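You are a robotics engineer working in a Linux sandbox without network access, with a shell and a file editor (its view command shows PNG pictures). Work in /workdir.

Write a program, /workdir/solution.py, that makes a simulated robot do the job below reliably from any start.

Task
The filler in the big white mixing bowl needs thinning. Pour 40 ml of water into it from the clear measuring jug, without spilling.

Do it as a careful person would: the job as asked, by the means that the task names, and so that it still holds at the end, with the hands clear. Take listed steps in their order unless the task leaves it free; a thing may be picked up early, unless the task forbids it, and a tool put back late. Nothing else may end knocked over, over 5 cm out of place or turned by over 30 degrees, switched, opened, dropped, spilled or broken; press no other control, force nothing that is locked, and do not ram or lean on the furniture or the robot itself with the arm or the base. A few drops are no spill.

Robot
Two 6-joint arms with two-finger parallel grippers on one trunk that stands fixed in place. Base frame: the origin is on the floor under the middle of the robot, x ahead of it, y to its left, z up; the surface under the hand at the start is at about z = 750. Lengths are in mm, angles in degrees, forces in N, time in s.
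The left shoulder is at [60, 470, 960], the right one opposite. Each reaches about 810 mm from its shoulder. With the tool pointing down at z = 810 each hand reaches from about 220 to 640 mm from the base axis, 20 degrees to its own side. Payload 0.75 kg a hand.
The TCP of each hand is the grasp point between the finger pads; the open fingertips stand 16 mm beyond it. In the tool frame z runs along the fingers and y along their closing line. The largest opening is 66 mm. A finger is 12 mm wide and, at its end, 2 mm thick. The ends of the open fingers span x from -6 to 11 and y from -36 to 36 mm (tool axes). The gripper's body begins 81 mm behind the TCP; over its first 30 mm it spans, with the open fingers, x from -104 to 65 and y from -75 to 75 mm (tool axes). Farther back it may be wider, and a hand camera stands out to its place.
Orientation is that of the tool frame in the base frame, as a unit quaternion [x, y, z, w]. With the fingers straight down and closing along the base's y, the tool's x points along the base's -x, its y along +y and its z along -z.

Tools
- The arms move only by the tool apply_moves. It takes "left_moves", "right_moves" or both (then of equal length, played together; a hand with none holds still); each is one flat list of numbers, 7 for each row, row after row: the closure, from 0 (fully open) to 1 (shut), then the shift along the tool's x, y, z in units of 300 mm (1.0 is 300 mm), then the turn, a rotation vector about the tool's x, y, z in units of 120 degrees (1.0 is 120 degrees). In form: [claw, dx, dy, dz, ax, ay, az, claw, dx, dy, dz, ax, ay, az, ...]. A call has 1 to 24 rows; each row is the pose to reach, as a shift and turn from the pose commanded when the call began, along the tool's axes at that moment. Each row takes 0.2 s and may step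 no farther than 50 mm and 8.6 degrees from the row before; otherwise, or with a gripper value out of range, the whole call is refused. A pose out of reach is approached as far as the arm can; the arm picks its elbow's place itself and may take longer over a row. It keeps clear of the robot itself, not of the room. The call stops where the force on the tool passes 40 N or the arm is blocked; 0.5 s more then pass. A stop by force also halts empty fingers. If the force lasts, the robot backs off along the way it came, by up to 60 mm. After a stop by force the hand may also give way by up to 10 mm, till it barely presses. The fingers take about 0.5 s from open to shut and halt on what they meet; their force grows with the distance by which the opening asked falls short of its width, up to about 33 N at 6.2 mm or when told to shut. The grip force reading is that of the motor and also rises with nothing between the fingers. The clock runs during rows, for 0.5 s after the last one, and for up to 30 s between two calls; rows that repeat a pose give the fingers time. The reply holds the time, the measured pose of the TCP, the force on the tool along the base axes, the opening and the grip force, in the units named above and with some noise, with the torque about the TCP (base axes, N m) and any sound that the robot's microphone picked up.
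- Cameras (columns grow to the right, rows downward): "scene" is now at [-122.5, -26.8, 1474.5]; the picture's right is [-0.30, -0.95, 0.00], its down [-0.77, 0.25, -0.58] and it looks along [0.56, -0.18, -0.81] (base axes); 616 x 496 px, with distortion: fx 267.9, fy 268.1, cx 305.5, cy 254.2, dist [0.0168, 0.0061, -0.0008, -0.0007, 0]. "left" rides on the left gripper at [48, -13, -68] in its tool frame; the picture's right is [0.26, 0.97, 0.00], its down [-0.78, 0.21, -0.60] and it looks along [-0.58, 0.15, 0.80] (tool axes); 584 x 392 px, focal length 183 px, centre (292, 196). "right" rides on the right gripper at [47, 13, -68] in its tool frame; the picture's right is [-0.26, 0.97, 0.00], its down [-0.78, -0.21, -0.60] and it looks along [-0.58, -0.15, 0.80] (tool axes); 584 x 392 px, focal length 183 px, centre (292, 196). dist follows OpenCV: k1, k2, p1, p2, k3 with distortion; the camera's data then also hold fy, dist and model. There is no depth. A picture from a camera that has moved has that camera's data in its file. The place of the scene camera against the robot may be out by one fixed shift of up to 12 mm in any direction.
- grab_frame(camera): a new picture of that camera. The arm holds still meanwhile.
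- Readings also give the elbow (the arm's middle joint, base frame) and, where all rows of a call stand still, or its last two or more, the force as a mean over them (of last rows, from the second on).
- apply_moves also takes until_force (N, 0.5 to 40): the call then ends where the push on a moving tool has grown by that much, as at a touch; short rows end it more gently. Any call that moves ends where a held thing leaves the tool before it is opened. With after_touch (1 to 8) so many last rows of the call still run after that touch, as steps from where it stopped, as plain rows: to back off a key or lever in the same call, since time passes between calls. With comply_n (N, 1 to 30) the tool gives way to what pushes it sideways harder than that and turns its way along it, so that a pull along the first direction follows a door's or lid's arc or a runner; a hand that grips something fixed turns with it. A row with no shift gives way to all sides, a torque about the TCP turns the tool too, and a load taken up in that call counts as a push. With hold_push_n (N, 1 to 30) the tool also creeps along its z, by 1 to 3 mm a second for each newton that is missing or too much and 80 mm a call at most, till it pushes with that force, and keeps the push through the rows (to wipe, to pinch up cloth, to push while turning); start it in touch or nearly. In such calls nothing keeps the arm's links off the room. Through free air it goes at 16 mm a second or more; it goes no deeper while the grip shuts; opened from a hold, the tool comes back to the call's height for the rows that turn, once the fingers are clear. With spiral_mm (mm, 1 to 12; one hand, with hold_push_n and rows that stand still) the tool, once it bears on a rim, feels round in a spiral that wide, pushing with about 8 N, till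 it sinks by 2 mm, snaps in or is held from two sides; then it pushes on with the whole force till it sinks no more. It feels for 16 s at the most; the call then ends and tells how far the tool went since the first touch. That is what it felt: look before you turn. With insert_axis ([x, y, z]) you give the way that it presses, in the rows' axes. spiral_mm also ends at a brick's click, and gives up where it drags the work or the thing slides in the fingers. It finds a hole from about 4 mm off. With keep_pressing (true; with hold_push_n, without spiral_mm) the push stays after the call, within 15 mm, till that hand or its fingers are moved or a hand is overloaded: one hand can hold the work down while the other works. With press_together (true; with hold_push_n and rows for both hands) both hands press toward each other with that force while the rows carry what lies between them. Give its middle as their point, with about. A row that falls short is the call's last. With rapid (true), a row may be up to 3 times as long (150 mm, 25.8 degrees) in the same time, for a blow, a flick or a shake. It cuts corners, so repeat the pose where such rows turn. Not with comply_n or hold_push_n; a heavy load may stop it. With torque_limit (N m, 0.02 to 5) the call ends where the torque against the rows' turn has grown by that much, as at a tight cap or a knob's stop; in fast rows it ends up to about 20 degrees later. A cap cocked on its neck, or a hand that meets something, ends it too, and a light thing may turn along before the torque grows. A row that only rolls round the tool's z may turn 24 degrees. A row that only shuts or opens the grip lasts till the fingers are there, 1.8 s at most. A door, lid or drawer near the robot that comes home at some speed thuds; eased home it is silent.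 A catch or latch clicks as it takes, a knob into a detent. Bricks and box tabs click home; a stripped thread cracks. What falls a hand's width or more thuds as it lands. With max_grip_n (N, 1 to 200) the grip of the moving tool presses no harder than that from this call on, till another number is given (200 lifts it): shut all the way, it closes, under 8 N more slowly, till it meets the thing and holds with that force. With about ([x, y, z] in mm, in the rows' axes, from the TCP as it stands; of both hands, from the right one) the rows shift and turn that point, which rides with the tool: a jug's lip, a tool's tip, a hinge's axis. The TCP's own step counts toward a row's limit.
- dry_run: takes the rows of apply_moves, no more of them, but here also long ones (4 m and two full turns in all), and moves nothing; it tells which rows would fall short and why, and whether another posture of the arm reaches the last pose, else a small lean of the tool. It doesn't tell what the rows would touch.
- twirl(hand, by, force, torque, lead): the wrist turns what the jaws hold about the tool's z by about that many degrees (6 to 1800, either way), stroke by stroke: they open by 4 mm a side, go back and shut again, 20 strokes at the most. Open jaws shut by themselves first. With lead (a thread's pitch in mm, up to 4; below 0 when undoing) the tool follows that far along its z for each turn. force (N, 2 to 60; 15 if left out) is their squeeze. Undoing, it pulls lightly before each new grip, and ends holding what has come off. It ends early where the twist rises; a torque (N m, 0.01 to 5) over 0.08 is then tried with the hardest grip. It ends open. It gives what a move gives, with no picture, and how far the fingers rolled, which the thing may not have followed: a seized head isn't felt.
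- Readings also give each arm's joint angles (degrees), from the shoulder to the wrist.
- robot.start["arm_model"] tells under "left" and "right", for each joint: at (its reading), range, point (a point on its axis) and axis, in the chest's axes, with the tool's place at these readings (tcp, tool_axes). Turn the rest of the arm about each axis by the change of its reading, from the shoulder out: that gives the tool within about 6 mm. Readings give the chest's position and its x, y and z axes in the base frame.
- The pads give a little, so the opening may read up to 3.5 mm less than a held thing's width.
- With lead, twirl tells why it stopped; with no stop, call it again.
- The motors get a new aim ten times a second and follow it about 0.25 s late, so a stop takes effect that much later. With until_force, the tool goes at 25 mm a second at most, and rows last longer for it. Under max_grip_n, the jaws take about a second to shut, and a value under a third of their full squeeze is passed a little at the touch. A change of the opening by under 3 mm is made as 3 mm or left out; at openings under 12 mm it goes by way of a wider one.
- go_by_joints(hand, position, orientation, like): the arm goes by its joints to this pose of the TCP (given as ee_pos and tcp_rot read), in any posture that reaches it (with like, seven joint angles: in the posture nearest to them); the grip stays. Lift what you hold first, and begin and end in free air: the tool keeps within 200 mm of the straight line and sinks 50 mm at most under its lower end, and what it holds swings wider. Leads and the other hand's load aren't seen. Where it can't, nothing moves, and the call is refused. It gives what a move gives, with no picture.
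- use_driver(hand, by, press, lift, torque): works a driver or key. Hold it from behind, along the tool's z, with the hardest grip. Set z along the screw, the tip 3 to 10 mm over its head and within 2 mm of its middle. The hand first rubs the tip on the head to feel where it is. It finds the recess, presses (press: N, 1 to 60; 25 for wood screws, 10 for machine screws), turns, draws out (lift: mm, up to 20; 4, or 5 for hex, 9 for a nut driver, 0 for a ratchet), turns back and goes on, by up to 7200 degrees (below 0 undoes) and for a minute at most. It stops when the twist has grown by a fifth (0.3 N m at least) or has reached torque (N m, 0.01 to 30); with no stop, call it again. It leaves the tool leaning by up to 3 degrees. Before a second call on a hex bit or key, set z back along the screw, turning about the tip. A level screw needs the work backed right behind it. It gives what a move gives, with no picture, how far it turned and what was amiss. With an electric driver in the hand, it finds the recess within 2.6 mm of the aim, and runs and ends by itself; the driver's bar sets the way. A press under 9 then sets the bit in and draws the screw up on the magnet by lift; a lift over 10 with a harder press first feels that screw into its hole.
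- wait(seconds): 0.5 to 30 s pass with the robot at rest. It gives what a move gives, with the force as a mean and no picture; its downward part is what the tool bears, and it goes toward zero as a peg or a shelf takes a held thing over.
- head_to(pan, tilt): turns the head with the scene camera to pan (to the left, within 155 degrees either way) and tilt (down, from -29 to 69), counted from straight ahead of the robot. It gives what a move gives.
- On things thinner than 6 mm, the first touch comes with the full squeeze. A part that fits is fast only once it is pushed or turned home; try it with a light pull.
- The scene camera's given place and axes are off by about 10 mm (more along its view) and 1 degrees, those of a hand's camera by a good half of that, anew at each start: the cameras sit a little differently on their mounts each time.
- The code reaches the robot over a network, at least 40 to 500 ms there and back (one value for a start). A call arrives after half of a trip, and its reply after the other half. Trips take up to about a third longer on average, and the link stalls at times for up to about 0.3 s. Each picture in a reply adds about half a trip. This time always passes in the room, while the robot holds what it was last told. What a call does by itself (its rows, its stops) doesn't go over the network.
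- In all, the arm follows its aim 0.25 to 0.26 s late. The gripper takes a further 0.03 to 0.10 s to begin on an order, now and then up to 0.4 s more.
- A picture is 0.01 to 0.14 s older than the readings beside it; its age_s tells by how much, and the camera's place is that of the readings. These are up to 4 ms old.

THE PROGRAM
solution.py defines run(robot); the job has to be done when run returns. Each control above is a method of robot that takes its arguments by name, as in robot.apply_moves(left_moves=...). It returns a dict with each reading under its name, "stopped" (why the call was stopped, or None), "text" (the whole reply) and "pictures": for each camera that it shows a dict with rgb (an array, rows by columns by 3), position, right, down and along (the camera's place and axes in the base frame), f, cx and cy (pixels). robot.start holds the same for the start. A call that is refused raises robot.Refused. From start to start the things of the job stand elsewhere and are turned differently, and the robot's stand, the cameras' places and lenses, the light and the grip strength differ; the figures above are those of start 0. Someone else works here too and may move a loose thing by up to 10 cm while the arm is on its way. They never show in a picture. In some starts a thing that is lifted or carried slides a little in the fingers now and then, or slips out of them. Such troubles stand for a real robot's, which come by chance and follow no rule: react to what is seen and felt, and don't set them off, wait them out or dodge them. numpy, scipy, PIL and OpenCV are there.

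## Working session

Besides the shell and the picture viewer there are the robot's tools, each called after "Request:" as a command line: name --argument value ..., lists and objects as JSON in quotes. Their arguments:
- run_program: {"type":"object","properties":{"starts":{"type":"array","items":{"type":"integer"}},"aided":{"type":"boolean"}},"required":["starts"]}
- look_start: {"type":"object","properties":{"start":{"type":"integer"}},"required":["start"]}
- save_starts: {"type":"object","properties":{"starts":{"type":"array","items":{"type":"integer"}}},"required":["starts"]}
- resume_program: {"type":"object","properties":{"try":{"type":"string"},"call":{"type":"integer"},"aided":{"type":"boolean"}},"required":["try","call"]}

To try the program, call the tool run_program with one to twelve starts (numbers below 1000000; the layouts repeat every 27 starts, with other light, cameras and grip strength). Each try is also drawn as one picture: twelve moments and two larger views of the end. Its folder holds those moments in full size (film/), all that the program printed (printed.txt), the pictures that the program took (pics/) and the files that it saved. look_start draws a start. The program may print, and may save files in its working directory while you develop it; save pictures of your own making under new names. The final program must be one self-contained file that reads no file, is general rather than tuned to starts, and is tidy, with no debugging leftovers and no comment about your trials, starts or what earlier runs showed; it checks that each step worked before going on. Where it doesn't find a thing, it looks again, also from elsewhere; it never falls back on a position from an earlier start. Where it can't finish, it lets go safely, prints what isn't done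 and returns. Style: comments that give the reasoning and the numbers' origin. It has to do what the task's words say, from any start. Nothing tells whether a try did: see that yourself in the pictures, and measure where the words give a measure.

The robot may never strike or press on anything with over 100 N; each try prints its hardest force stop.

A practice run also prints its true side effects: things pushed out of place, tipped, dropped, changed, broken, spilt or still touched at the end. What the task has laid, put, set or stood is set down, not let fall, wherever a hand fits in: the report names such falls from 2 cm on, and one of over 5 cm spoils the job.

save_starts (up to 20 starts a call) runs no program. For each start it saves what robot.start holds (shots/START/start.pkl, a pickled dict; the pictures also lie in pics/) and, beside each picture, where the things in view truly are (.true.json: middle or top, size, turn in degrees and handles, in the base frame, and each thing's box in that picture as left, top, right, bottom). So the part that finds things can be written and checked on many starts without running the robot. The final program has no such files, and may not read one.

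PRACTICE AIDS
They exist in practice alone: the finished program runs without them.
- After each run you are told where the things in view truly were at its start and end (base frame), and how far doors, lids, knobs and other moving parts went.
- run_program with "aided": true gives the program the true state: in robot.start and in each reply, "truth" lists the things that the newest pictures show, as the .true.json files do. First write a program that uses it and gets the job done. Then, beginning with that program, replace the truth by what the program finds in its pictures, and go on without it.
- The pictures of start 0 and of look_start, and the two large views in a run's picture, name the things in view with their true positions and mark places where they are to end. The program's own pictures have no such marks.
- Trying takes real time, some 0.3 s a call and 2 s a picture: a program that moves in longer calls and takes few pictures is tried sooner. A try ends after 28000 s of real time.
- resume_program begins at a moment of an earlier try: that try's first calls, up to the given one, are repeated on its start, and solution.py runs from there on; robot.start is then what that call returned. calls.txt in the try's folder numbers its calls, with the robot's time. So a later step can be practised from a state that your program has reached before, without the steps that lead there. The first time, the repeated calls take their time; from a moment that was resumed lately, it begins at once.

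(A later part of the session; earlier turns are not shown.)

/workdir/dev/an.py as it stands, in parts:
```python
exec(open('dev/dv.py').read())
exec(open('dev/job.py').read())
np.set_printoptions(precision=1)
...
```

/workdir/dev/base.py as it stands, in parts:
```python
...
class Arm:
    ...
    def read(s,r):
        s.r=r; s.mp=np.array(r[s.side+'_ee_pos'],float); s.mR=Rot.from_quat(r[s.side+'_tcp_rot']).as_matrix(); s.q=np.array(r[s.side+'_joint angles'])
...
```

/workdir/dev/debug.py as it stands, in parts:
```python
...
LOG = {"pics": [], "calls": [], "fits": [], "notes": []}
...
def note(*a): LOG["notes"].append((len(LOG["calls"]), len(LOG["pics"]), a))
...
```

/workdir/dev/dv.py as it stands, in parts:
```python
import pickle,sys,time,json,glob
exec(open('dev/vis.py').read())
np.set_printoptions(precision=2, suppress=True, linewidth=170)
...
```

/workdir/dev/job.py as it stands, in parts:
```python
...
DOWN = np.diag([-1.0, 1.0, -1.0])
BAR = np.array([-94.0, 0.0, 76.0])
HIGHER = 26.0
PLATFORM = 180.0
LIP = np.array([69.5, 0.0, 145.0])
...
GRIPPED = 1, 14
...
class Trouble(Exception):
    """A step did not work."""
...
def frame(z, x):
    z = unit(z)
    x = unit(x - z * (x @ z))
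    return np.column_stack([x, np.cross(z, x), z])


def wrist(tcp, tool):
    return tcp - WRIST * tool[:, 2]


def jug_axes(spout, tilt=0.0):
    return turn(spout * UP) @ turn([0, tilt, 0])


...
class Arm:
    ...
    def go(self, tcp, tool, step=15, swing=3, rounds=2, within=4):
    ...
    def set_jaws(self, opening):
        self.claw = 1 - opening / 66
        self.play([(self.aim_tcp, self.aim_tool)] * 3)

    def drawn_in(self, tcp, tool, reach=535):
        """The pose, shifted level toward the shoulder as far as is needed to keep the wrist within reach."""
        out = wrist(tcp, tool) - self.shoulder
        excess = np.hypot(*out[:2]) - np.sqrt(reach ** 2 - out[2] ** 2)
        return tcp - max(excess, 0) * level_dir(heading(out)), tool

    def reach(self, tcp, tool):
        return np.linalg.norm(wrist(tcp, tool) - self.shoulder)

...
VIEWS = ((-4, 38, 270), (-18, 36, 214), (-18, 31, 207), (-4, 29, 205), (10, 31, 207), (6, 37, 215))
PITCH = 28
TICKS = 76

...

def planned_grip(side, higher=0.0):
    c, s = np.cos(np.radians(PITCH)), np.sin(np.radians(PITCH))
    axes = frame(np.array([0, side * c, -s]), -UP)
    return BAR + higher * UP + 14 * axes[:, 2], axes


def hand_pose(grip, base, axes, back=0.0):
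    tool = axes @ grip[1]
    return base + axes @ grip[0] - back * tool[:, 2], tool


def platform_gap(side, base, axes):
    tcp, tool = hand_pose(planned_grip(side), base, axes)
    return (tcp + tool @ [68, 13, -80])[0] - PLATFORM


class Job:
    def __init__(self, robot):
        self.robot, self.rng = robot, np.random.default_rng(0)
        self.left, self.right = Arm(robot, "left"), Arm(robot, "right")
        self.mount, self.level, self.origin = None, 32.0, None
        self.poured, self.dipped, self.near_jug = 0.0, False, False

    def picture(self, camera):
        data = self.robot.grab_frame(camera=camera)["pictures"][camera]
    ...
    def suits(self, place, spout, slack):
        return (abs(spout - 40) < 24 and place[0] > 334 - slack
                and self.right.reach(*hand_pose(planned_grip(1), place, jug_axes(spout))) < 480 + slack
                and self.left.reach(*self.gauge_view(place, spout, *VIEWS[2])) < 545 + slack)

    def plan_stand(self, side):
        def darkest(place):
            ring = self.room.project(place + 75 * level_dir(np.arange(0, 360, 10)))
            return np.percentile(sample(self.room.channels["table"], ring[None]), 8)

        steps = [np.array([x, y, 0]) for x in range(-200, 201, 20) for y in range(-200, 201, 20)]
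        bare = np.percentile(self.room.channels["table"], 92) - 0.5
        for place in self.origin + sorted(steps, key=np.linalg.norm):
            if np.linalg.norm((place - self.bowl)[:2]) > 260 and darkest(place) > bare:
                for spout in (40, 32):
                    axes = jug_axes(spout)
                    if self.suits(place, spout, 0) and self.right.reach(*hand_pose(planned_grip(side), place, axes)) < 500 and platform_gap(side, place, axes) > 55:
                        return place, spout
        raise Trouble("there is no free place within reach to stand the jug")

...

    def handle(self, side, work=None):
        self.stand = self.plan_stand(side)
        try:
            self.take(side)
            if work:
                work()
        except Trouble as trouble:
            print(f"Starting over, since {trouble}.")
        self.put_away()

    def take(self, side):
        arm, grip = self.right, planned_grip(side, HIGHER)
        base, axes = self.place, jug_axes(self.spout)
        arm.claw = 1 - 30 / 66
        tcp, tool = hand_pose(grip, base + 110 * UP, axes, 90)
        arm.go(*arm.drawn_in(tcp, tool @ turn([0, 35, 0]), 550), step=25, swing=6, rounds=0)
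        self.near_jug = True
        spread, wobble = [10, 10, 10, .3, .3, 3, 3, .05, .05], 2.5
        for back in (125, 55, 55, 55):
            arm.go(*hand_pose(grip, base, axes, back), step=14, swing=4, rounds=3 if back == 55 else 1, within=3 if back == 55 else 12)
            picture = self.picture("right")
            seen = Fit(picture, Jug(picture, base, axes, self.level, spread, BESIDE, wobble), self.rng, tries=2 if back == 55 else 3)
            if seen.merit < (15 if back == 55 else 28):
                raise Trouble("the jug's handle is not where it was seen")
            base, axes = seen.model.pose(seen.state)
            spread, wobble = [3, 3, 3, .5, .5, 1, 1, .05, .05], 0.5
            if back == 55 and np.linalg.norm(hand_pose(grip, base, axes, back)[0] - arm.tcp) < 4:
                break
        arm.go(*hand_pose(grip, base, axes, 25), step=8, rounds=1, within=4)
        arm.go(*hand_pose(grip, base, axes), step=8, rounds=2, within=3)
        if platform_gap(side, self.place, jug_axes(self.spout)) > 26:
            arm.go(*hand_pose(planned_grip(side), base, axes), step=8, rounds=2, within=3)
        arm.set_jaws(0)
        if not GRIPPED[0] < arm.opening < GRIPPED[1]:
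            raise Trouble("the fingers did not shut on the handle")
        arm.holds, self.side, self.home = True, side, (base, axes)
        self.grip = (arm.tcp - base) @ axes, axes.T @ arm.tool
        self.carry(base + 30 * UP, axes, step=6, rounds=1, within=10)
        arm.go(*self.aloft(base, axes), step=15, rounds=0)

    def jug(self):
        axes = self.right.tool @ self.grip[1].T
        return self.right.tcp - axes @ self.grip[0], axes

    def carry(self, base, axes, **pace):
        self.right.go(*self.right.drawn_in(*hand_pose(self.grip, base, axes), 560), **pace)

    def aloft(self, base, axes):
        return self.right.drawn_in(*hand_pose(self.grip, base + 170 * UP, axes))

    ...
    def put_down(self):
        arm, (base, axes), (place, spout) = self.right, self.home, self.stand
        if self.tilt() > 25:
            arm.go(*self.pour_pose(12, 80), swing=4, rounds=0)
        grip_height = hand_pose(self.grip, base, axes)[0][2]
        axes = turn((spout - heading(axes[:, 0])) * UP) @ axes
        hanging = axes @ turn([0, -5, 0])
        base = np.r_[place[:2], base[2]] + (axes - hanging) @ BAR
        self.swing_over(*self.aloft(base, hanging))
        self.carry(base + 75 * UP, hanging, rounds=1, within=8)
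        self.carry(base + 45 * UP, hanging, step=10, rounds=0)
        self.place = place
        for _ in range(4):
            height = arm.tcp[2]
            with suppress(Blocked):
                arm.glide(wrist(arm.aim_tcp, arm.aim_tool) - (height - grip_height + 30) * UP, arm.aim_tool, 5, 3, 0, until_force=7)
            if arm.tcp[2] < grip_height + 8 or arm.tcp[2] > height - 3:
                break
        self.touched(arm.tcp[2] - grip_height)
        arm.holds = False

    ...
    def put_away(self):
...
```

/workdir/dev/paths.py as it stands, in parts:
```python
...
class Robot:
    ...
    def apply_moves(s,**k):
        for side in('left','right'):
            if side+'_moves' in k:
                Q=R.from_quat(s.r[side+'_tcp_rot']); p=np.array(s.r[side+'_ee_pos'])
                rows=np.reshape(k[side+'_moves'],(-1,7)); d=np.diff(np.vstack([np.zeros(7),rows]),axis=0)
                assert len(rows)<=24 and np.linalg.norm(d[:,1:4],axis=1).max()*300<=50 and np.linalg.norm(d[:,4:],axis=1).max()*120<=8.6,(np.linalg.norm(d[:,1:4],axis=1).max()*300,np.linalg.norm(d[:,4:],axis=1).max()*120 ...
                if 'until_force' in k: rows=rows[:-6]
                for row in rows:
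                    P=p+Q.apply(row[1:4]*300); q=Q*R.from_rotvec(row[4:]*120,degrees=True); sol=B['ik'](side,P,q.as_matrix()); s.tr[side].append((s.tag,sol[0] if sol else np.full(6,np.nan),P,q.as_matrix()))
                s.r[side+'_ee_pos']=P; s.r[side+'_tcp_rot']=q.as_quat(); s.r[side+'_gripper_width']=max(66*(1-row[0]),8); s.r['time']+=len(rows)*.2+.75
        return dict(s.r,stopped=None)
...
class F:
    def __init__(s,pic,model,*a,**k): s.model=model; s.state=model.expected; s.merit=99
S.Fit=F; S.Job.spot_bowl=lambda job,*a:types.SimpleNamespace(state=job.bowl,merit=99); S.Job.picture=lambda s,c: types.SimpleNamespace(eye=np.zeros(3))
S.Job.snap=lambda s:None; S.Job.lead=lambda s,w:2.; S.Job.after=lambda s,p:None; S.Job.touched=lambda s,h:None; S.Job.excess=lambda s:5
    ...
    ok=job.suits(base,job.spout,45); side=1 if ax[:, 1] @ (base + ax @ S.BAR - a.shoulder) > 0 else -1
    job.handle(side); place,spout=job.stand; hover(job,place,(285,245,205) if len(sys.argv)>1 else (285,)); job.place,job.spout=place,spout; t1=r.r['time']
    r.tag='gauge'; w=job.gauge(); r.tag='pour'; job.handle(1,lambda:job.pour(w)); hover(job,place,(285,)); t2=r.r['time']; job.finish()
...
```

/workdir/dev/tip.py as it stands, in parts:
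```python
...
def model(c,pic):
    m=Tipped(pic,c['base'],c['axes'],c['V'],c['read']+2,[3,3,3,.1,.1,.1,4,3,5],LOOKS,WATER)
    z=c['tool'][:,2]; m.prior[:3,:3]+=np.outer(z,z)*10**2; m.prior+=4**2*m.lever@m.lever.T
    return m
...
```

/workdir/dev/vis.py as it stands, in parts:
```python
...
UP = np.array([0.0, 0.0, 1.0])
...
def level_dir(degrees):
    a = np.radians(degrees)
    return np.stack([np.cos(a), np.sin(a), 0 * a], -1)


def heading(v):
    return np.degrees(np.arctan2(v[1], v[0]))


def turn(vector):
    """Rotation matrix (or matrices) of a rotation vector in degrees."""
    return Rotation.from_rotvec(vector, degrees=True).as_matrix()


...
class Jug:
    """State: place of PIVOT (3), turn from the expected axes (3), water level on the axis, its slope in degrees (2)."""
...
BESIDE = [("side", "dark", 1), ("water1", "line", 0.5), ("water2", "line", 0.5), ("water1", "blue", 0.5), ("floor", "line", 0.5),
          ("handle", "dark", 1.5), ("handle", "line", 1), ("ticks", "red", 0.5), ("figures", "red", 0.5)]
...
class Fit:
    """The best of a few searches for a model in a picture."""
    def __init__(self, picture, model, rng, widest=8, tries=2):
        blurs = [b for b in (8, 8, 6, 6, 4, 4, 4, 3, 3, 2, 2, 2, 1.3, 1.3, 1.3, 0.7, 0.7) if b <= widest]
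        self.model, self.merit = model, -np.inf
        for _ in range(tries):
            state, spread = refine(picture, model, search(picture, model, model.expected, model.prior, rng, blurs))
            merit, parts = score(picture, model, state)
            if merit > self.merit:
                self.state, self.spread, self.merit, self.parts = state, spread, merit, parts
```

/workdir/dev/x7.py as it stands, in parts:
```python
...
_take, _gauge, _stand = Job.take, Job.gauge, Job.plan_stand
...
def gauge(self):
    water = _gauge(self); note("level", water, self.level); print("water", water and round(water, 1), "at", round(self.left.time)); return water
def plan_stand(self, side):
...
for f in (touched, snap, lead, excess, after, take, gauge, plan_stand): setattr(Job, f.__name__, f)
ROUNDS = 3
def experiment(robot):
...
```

```bash
cd /workdir; cp dev/job.py dev/job_029.py; python - <<'EOF'
s=open('dev/job.py').read()
def rep(a,b,n=1):
    global s
    assert s.count(a)==n,(a,s.count(a)); s=s.replace(a,b)
def between(a,b,new):
    global s
    i=s.index(a); j=s.index(b,i); s=s[:i]+new+s[j:]
rep("BAR = np.array([-94.0, 0.0, 76.0])\nHIGHER = 26.0\nPLATFORM = 180.0","BAR = np.array([-93.5, 0.0, 86.0])\nPLATFORM = 180.0, 833.0\nUNDERSIDE = np.array([(68, -8, -80), (68, 34, -80), (38, -25, -140), (38, 25, -140), (38, -25, -182), (38, 25, -182), (28, 0, -230)])\nFLAT, SLOPING, STEEP = (8, 86, 19), (18, 90, 11), (28, 103, 13)")
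rep("PITCH = 28\n","")
between("def planned_grip","def hand_pose",'''def planned_grip(side, kind):
    pitch, height, depth = kind
    axes = frame(np.array([0, side * np.cos(np.radians(pitch)), -np.sin(np.radians(pitch))]), -UP)
    return np.array([BAR[0], 0, height]) + depth * axes[:, 2], axes


''')
between("def platform_gap","class Job",'''def clears_platform(tcp, tool):
    points = tcp + UNDERSIDE @ tool.T
    return np.all((points[:, 0] > PLATFORM[0] + 15) | (points[:, 2] > PLATFORM[1] + 5))


''')
rep("hand_pose(planned_grip(1), place, jug_axes(spout))) < 480 + slack","hand_pose(planned_grip(1, FLAT), place, jug_axes(spout))) < 490 + slack")
rep("def plan_stand(self, side):","def plan_stand(self, grip):")
between("                    axes = jug_axes(spout)\n                    if self.suits","                        return place, spout",'''                    tcp, tool = hand_pose(grip, place, jug_axes(spout))
                    withdrawn = tcp - 55 * level_dir(heading(tool[:, 2])), tool
                    clear = np.linalg.norm((wrist(*hand_pose(planned_grip(1, FLAT), place, jug_axes(spout), 55)) - self.bowl)[:2]) > 175
                    if clear and self.suits(place, spout, 0) and self.right.reach(tcp, tool) < 510 and clears_platform(*withdrawn):
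''')
between("    def handle(self","    def jug(self)",'''    def handle(self, side, work=None):
        axes = jug_axes(self.spout)
        kind = next((kind for kind in ([FLAT] if work else []) + [SLOPING] if clears_platform(*hand_pose(planned_grip(side, kind), self.place, axes, 10))), STEEP)
        self.stand = self.plan_stand(planned_grip(side, SLOPING if kind is STEEP else kind))
        try:
            self.take(side, kind)
            if work:
                work()
        except Trouble as trouble:
            print(f"Starting over, since {trouble}.")
        self.put_away()

    def spot_beside(self, picture, base, axes, spread, wobble, tries):
        return Fit(picture, Jug(picture, base, axes, self.level, [spread] * 3 + [.4, .4, min(spread / 3, 3), 2, .05, .05], BESIDE, wobble), self.rng, tries=tries)

    def line_up(self, grip):
        arm, base, axes = self.right, self.place, jug_axes(self.spout)
        for _ in range(3):
            arm.go(*hand_pose(grip, base, axes, 125), step=14, swing=4, rounds=1, within=12)
            picture = self.picture("right")
            seen = self.spot_beside(picture, base, axes, 10, 2.5, 3)
            for _ in range(3):
                if seen.merit < 38:
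                    wide = self.spot_beside(picture, base, axes, 25, 4, 3)
                    seen = max(seen, wide, self.spot_beside(picture, *wide.pose, 6, 2, 2), key=lambda fit: fit.merit)
            if seen.merit < 24:
                break
            shift, (base, axes) = np.linalg.norm(seen.pose[0] - base), seen.pose
            if seen.merit > 35 or shift < 15:
                for _ in range(3):
                    arm.go(*hand_pose(grip, base, axes, 55), step=14, swing=4, rounds=3, within=3)
                    seen = self.spot_beside(self.picture("right"), base, axes, 3, 0.7, 2)
                    base, axes = seen.pose
                    if seen.merit < 15 or np.linalg.norm(hand_pose(grip, base, axes, 55)[0] - arm.tcp) < 5:
                        break
                if seen.merit > 15:
                    return base, axes
                break
        raise Trouble("the jug's handle is not where it was seen")

    def take(self, side, kind):
        arm, entry, grip = self.right, planned_grip(side, STEEP), planned_grip(side, kind)
        arm.claw = 1 - 30 / 66
        tcp, tool = hand_pose(entry, self.place + 110 * UP, jug_axes(self.spout), 90)
        arm.go(*arm.drawn_in(tcp, tool @ turn([0, 35, 0]), 550), step=25, swing=6, rounds=0)
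        self.near_jug = True
        base, axes = self.line_up(entry)
        arm.go(*hand_pose(entry, base, axes, 22), step=8, rounds=0)
        arm.go(*hand_pose(grip, base, axes, 12), step=8, swing=2.5, rounds=2, within=4)
        for deeper in (0, 5):
            arm.go(*hand_pose(grip, base, axes, -deeper), step=5, rounds=2, within=2.5)
            arm.set_jaws(0)
            if arm.opening < 5.3 or kind is not FLAT or deeper:
                break
            arm.set_jaws(20)
        if not GRIPPED[0] < arm.opening < GRIPPED[1]:
            raise Trouble("the fingers did not shut on the handle")
        arm.holds, self.side, self.home = True, side, (base, axes)
        self.grip = (arm.tcp - base) @ axes, axes.T @ arm.tool
        self.carry(base + 30 * UP, axes, step=6, rounds=0)
        arm.go(*self.aloft(base, axes), step=15, rounds=0)

''')
rep("hanging = axes @ turn([0, -5, 0])","hanging = axes @ turn([0, -3, 0])")
rep("base + 170 * UP, axes))","base + 180 * UP, axes))")
open('dev/job.py','w').write(s)
s=open('dev/vis.py').read()
rep('''                self.state, self.spread, self.merit, self.parts = state, spread, merit, parts
''','''                self.state, self.spread, self.merit, self.parts = state, spread, merit, parts

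    @property
    def pose(self):
        return self.model.pose(self.state)
''')
open('dev/vis.py','w').write(s)
s=open('dev/x7.py').read()
rep('''def take(self, side):
    _take(self, side); note("grip", side, self.right.opening, *self.grip, self.home)''','''def take(self, side, kind):
    _take(self, side, kind); note("grip", side, self.right.opening, *self.grip, self.home, kind)''')
open('dev/x7.py','w').write(s)
s=open('dev/paths.py').read()
rep("s.merit=99\n","s.merit=99; s.pose=model.pose(s.state)\n")
rep("max(66*(1-row[0]),8)","max(66*(1-row[0]),4)")
rep("    job.handle(side);","    job.handle(side); print([a[-1] for c,p,a in S.LOG['notes'] if a[0]=='grip'][-1][0],end=' ');")
open('dev/paths.py','w').write(s)
EOF
sed -i 's/; print("water", water and round(water, 1), "at", round(self.left.time)); return water/; NOISY and print("water", water and round(water, 1), "at", round(self.left.time)); return water/; s/^ROUNDS = 3/ROUNDS = 3; NOISY = True/' dev/x7.py; sed -i 's/^S.Fit=F;/S.NOISY=False; S.Fit=F;/' dev/paths.py
cat dev/vis.py dev/job.py dev/debug.py dev/x7.py > solution.py; python dev/paths.py 2>&1 | cut -c1-200; tail -8 dev/paths.py
```

```text
18 0 1 0 [327. -62.] [347. -62.] 40 clr 30 12  turn 64<j4<112 j5<92 4<j6<95 j7<152 gauge 96<j4<112 j5<67 19<j6<91 j7<103 pour 73<j4<111 j5<128 16<j6<100 j7<156 53 90
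28 1 1 0 [314. -41.] [354. -41.] 40 clr 30 12  turn 73<j4<109 j5<84 14<j6<106 j7<142 gauge 99<j4<115 j5<69 20<j6<91 j7<106 pour 74<j4<107 j5<133 17<j6<100 j7<153 52 91
18 2 -1 0 [308. -71.] [368. -71.] 40 clr 30 12  turn 65<j4<144 j5<121 45<j6<122 j7<167 gauge 91<j4<109 j5<64 21<j6<91 j7<101 pour 76<j4<112 j5<136 17<j6<100 j7<157 53 92
18 3 -1 0 [318. -48.] [358. -88.] 32 clr 30 12  turn 65<j4<144 j5<128 40<j6<128 j7<166 gauge 82<j4<107 j5<60 29<j6<91 j7<103 pour 81<j4<118 j5<133 17<j6<100 j7<157 55 91
28 4 1 0 [ 322. -170.] [ 342. -170.] 40 clr 30 12  turn 80<j4<140 j5<114 12<j6<101 j7<155 gauge 70<j4<105 j5<53 23<j6<91 j7<85 pour 88<j4<123 j5<136 17<j6<109 j7<166 51 91
18 5 -1 0 [324. -12.] [364. -72.] 40 clr 30 12  turn 65<j4<131 j5<114 45<j6<123 j7<157 gauge 91<j4<110 j5<64 21<j6<91 j7<101 pour 73<j4<108 j5<128 16<j6<100 j7<152 54 91
18 6 1 0 [ 327. -177.] [ 347. -177.] 40 clr 30 12  turn 80<j4<131 j5<110 4<j6<106 j7<161 gauge 67<j4<105 j5<51 24<j6<91 j7<84 pour 81<j4<122 j5<133 17<j6<110 j7<165 53 91
18 7 -1 0 [343.  88.] [363. -92.] 32 clr 30 12  turn 59<j4<104 j5<80 46<j6<128 j7<148 gauge 80<j4<106 j5<59 29<j6<91 j7<102 pour 73<j4<117 j5<128 16<j6<100 j7<157 54 90
18 8 1 0 [376. -20.] [376. -20.] 40 clr 30 12  turn 61<j4<105 j5<96 4<j6<95 j7<144 gauge 99<j4<116 j5<68 23<j6<91 j7<108 pour 63<j4<99 j5<118 17<j6<100 j7<148 53 91
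18 9 -1 0 [318. -60.] [ 358. -100.] 32 clr 30 12  turn 65<j4<147 j5<132 38<j6<128 j7<168 gauge 79<j4<106 j5<58 29<j6<91 j7<101 pour 81<j4<119 j5<133 17<j6<100 j7<158 54 90
18 10 1 0 [312. -73.] [352. -73.] 40 clr 30 12  turn 75<j4<112 j5<92 4<j6<103 j7<152 gauge 93<j4<111 j5<65 20<j6<91 j7<101 pour 80<j4<111 j5<133 17<j6<100 j7<157 54 91
18 11 1 0 [380.   1.] [380.   1.] 40 clr 30 12  turn 57<j4<129 j5<124 38<j6<99 j7<156 gauge 101<j4<119 j5<70 25<j6<91 j7<111 pour 57<j4<95 j5<118 17<j6<100 j7<146 50 91
18 12 -1 0 [330.   6.] [ 370. -154.] 40 clr 30 12  turn 79<j4<108 j5<86 38<j6<115 j7<155 gauge 69<j4<104 j5<54 24<j6<91 j7<88 pour 73<j4<115 j5<128 16<j6<101 j7<158 53 91
18 13 -1 0 [362. -68.] [362. -88.] 32 clr 30 12  turn 65<j4<142 j5<127 40<j6<128 j7<164 gauge 81<j4<106 j5<59 29<j6<91 j7<103 pour 74<j4<117 j5<129 16<j6<100 j7<157 54 91
18 14 -1 0 [306. -79.] [366. -79.] 40 clr 30 12  turn 67<j4<122 j5<112 4<j6<122 j7<150 gauge 89<j4<109 j5<63 21<j6<91 j7<100 pour 78<j4<114 j5<136 17<j6<100 j7<158 61 92
18 15 1 0 [ 424. -142.] [ 404. -142.] 40 clr 30 21  turn 65<j4<108 j5<89 4<j6<106 j7<152 gauge 64<j4<103 j5<52 28<j6<91 j7<88 pour 66<j4<107 j5<116 17<j6<110 j7<156 54 92
18 16 -1 0 [ 322. -104.] [ 362. -104.] 32 clr 30 12  turn 65<j4<152 j5<132 40<j6<128 j7<172 gauge 78<j4<105 j5<58 29<j6<91 j7<100 pour 82<j4<119 j5<136 17<j6<102 j7<161 54 91
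18 17 1 0 [302.   1.] [342.   1.] 40 clr 30 12  turn 49<j4<108 j5<90 4<j6<100 j7<146 gauge 102<j4<124 j5<76 20<j6<91 j7<112 pour 68<j4<103 j5<128 16<j6<100 j7<151 55 91
28 18 -1 0 [298. -80.] [ 358. -100.] 32 clr 30 12  turn 64<j4<128 j5<81 50<j6<124 j7<149 gauge 79<j4<106 j5<58 29<j6<91 j7<101 pour 81<j4<119 j5<133 17<j6<100 j7<159 53 91
18 19 1 0 [ 338. -187.] [ 338. -187.] 40 clr 30 12  turn 80<j4<125 j5<96 4<j6<107 j7<163 gauge 65<j4<105 j5<50 24<j6<91 j7<82 pour 88<j4<125 j5<136 17<j6<110 j7<167 53 91
18 20 -1 0 [341. -46.] [361. -86.] 32 clr 30 12  turn 65<j4<116 j5<85 46<j6<128 j7<150 gauge 82<j4<106 j5<60 29<j6<91 j7<103 pour 80<j4<117 j5<133 17<j6<100 j7<157 53 91
18 21 1 0 [459.  70.] [419.  30.] 32 clr 30 12  turn 52<j4<102 j5<131 4<j6<96 j7<142 gauge 91<j4<114 j5<63 38<j6<91 j7<116 pour 52<j4<95 j5<117 17<j6<100 j7<141 52 90
18 22 1 0 [393. -92.] [393. -92.] 40 clr 30 12  turn 67<j4<107 j5<92 4<j6<102 j7<149 gauge 80<j4<106 j5<59 24<j6<91 j7<97 pour 67<j4<105 j5<118 17<j6<104 j7<153 54 91
18 23 -1 0 [ 396. -133.] [ 396. -133.] 40 clr 30 12  turn 78<j4<138 j5<110 40<j6<114 j7<163 gauge 69<j4<104 j5<54 26<j6<91 j7<90 pour 67<j4<108 j5<118 17<j6<108 j7<156 52 91
18 24 1 0 [ 374. -106.] [ 374. -106.] 40 clr 30 12  turn 73<j4<111 j5<91 4<j6<101 j7<153 gauge 81<j4<106 j5<59 23<j6<91 j7<95 pour 74<j4<111 j5<129 16<j6<104 j7<157 53 92
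18 25 1 0 [ 392. -169.] [ 392. -169.] 40 clr 30 12  turn 80<j4<114 j5<91 4<j6<108 j7<155 gauge 59<j4<103 j5<50 28<j6<91 j7<84 pour 67<j4<112 j5<124 17<j6<112 j7<159 53 91
18 26 -1 0 [302.  50.] [362. -90.] 32 clr 30 12  turn 65<j4<111 j5<95 46<j6<128 j7<148 gauge 81<j4<106 j5<59 29<j6<91 j7<102 pour 73<j4<117 j5<128 16<j6<100 j7<157 55 90
    r.tag='gauge'; w=job.gauge(); r.tag='pour'; job.handle(1,lambda:job.pour(w)); hover(job,place,(285,)); t2=r.r['time']; job.finish()
    out=''
    for sd,tag in (('right','turn'),('left','gauge'),('right','pour')):
        q=np.array([t[1] for t in r.tr[sd] if t[0]==tag]); out+=f' {tag} {q[:,2].min():.0f}<j4<{q[:,2].max():.0f} j5<{np.abs(q[:,3]).max():.0f} {q[:,4].min():.0f}<j6<{q[:,4].max():.0f} j7<{np.abs(q[:,5]).max():.0f}'
    P,Q=job.pour_pose(65); ax=Q@job.grip[1].T; lip=P-ax@job.grip[0]+ax@S.LIP
    pts=np.array([[x,y,z] for x in(-6,11) for y in(-8,8) for z in(16,0)]+[[x,y,z] for x in(-30,30) for y in(-35,35) for z in(-50,)]+[[x,y,-81] for x in(-104,0,65) for y in(-75,0,75)])
    W=np.vstack([t[2]+pts@t[3].T for t in r.tr['left'] if t[0]=='gauge'])-place; clear=np.hypot(np.hypot(W[:,0],W[:,1])-S.radius(W[:,2].clip(0,145)),(W[:,2]-145).clip(0)).min()
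    print(n,side,int(ok),base[:2].round(),place[:2].round(),spout,'clr',round(clear),round(np.linalg.norm((lip-job.bowl)[:2])),out,round(t1),round(t2-t1))
```

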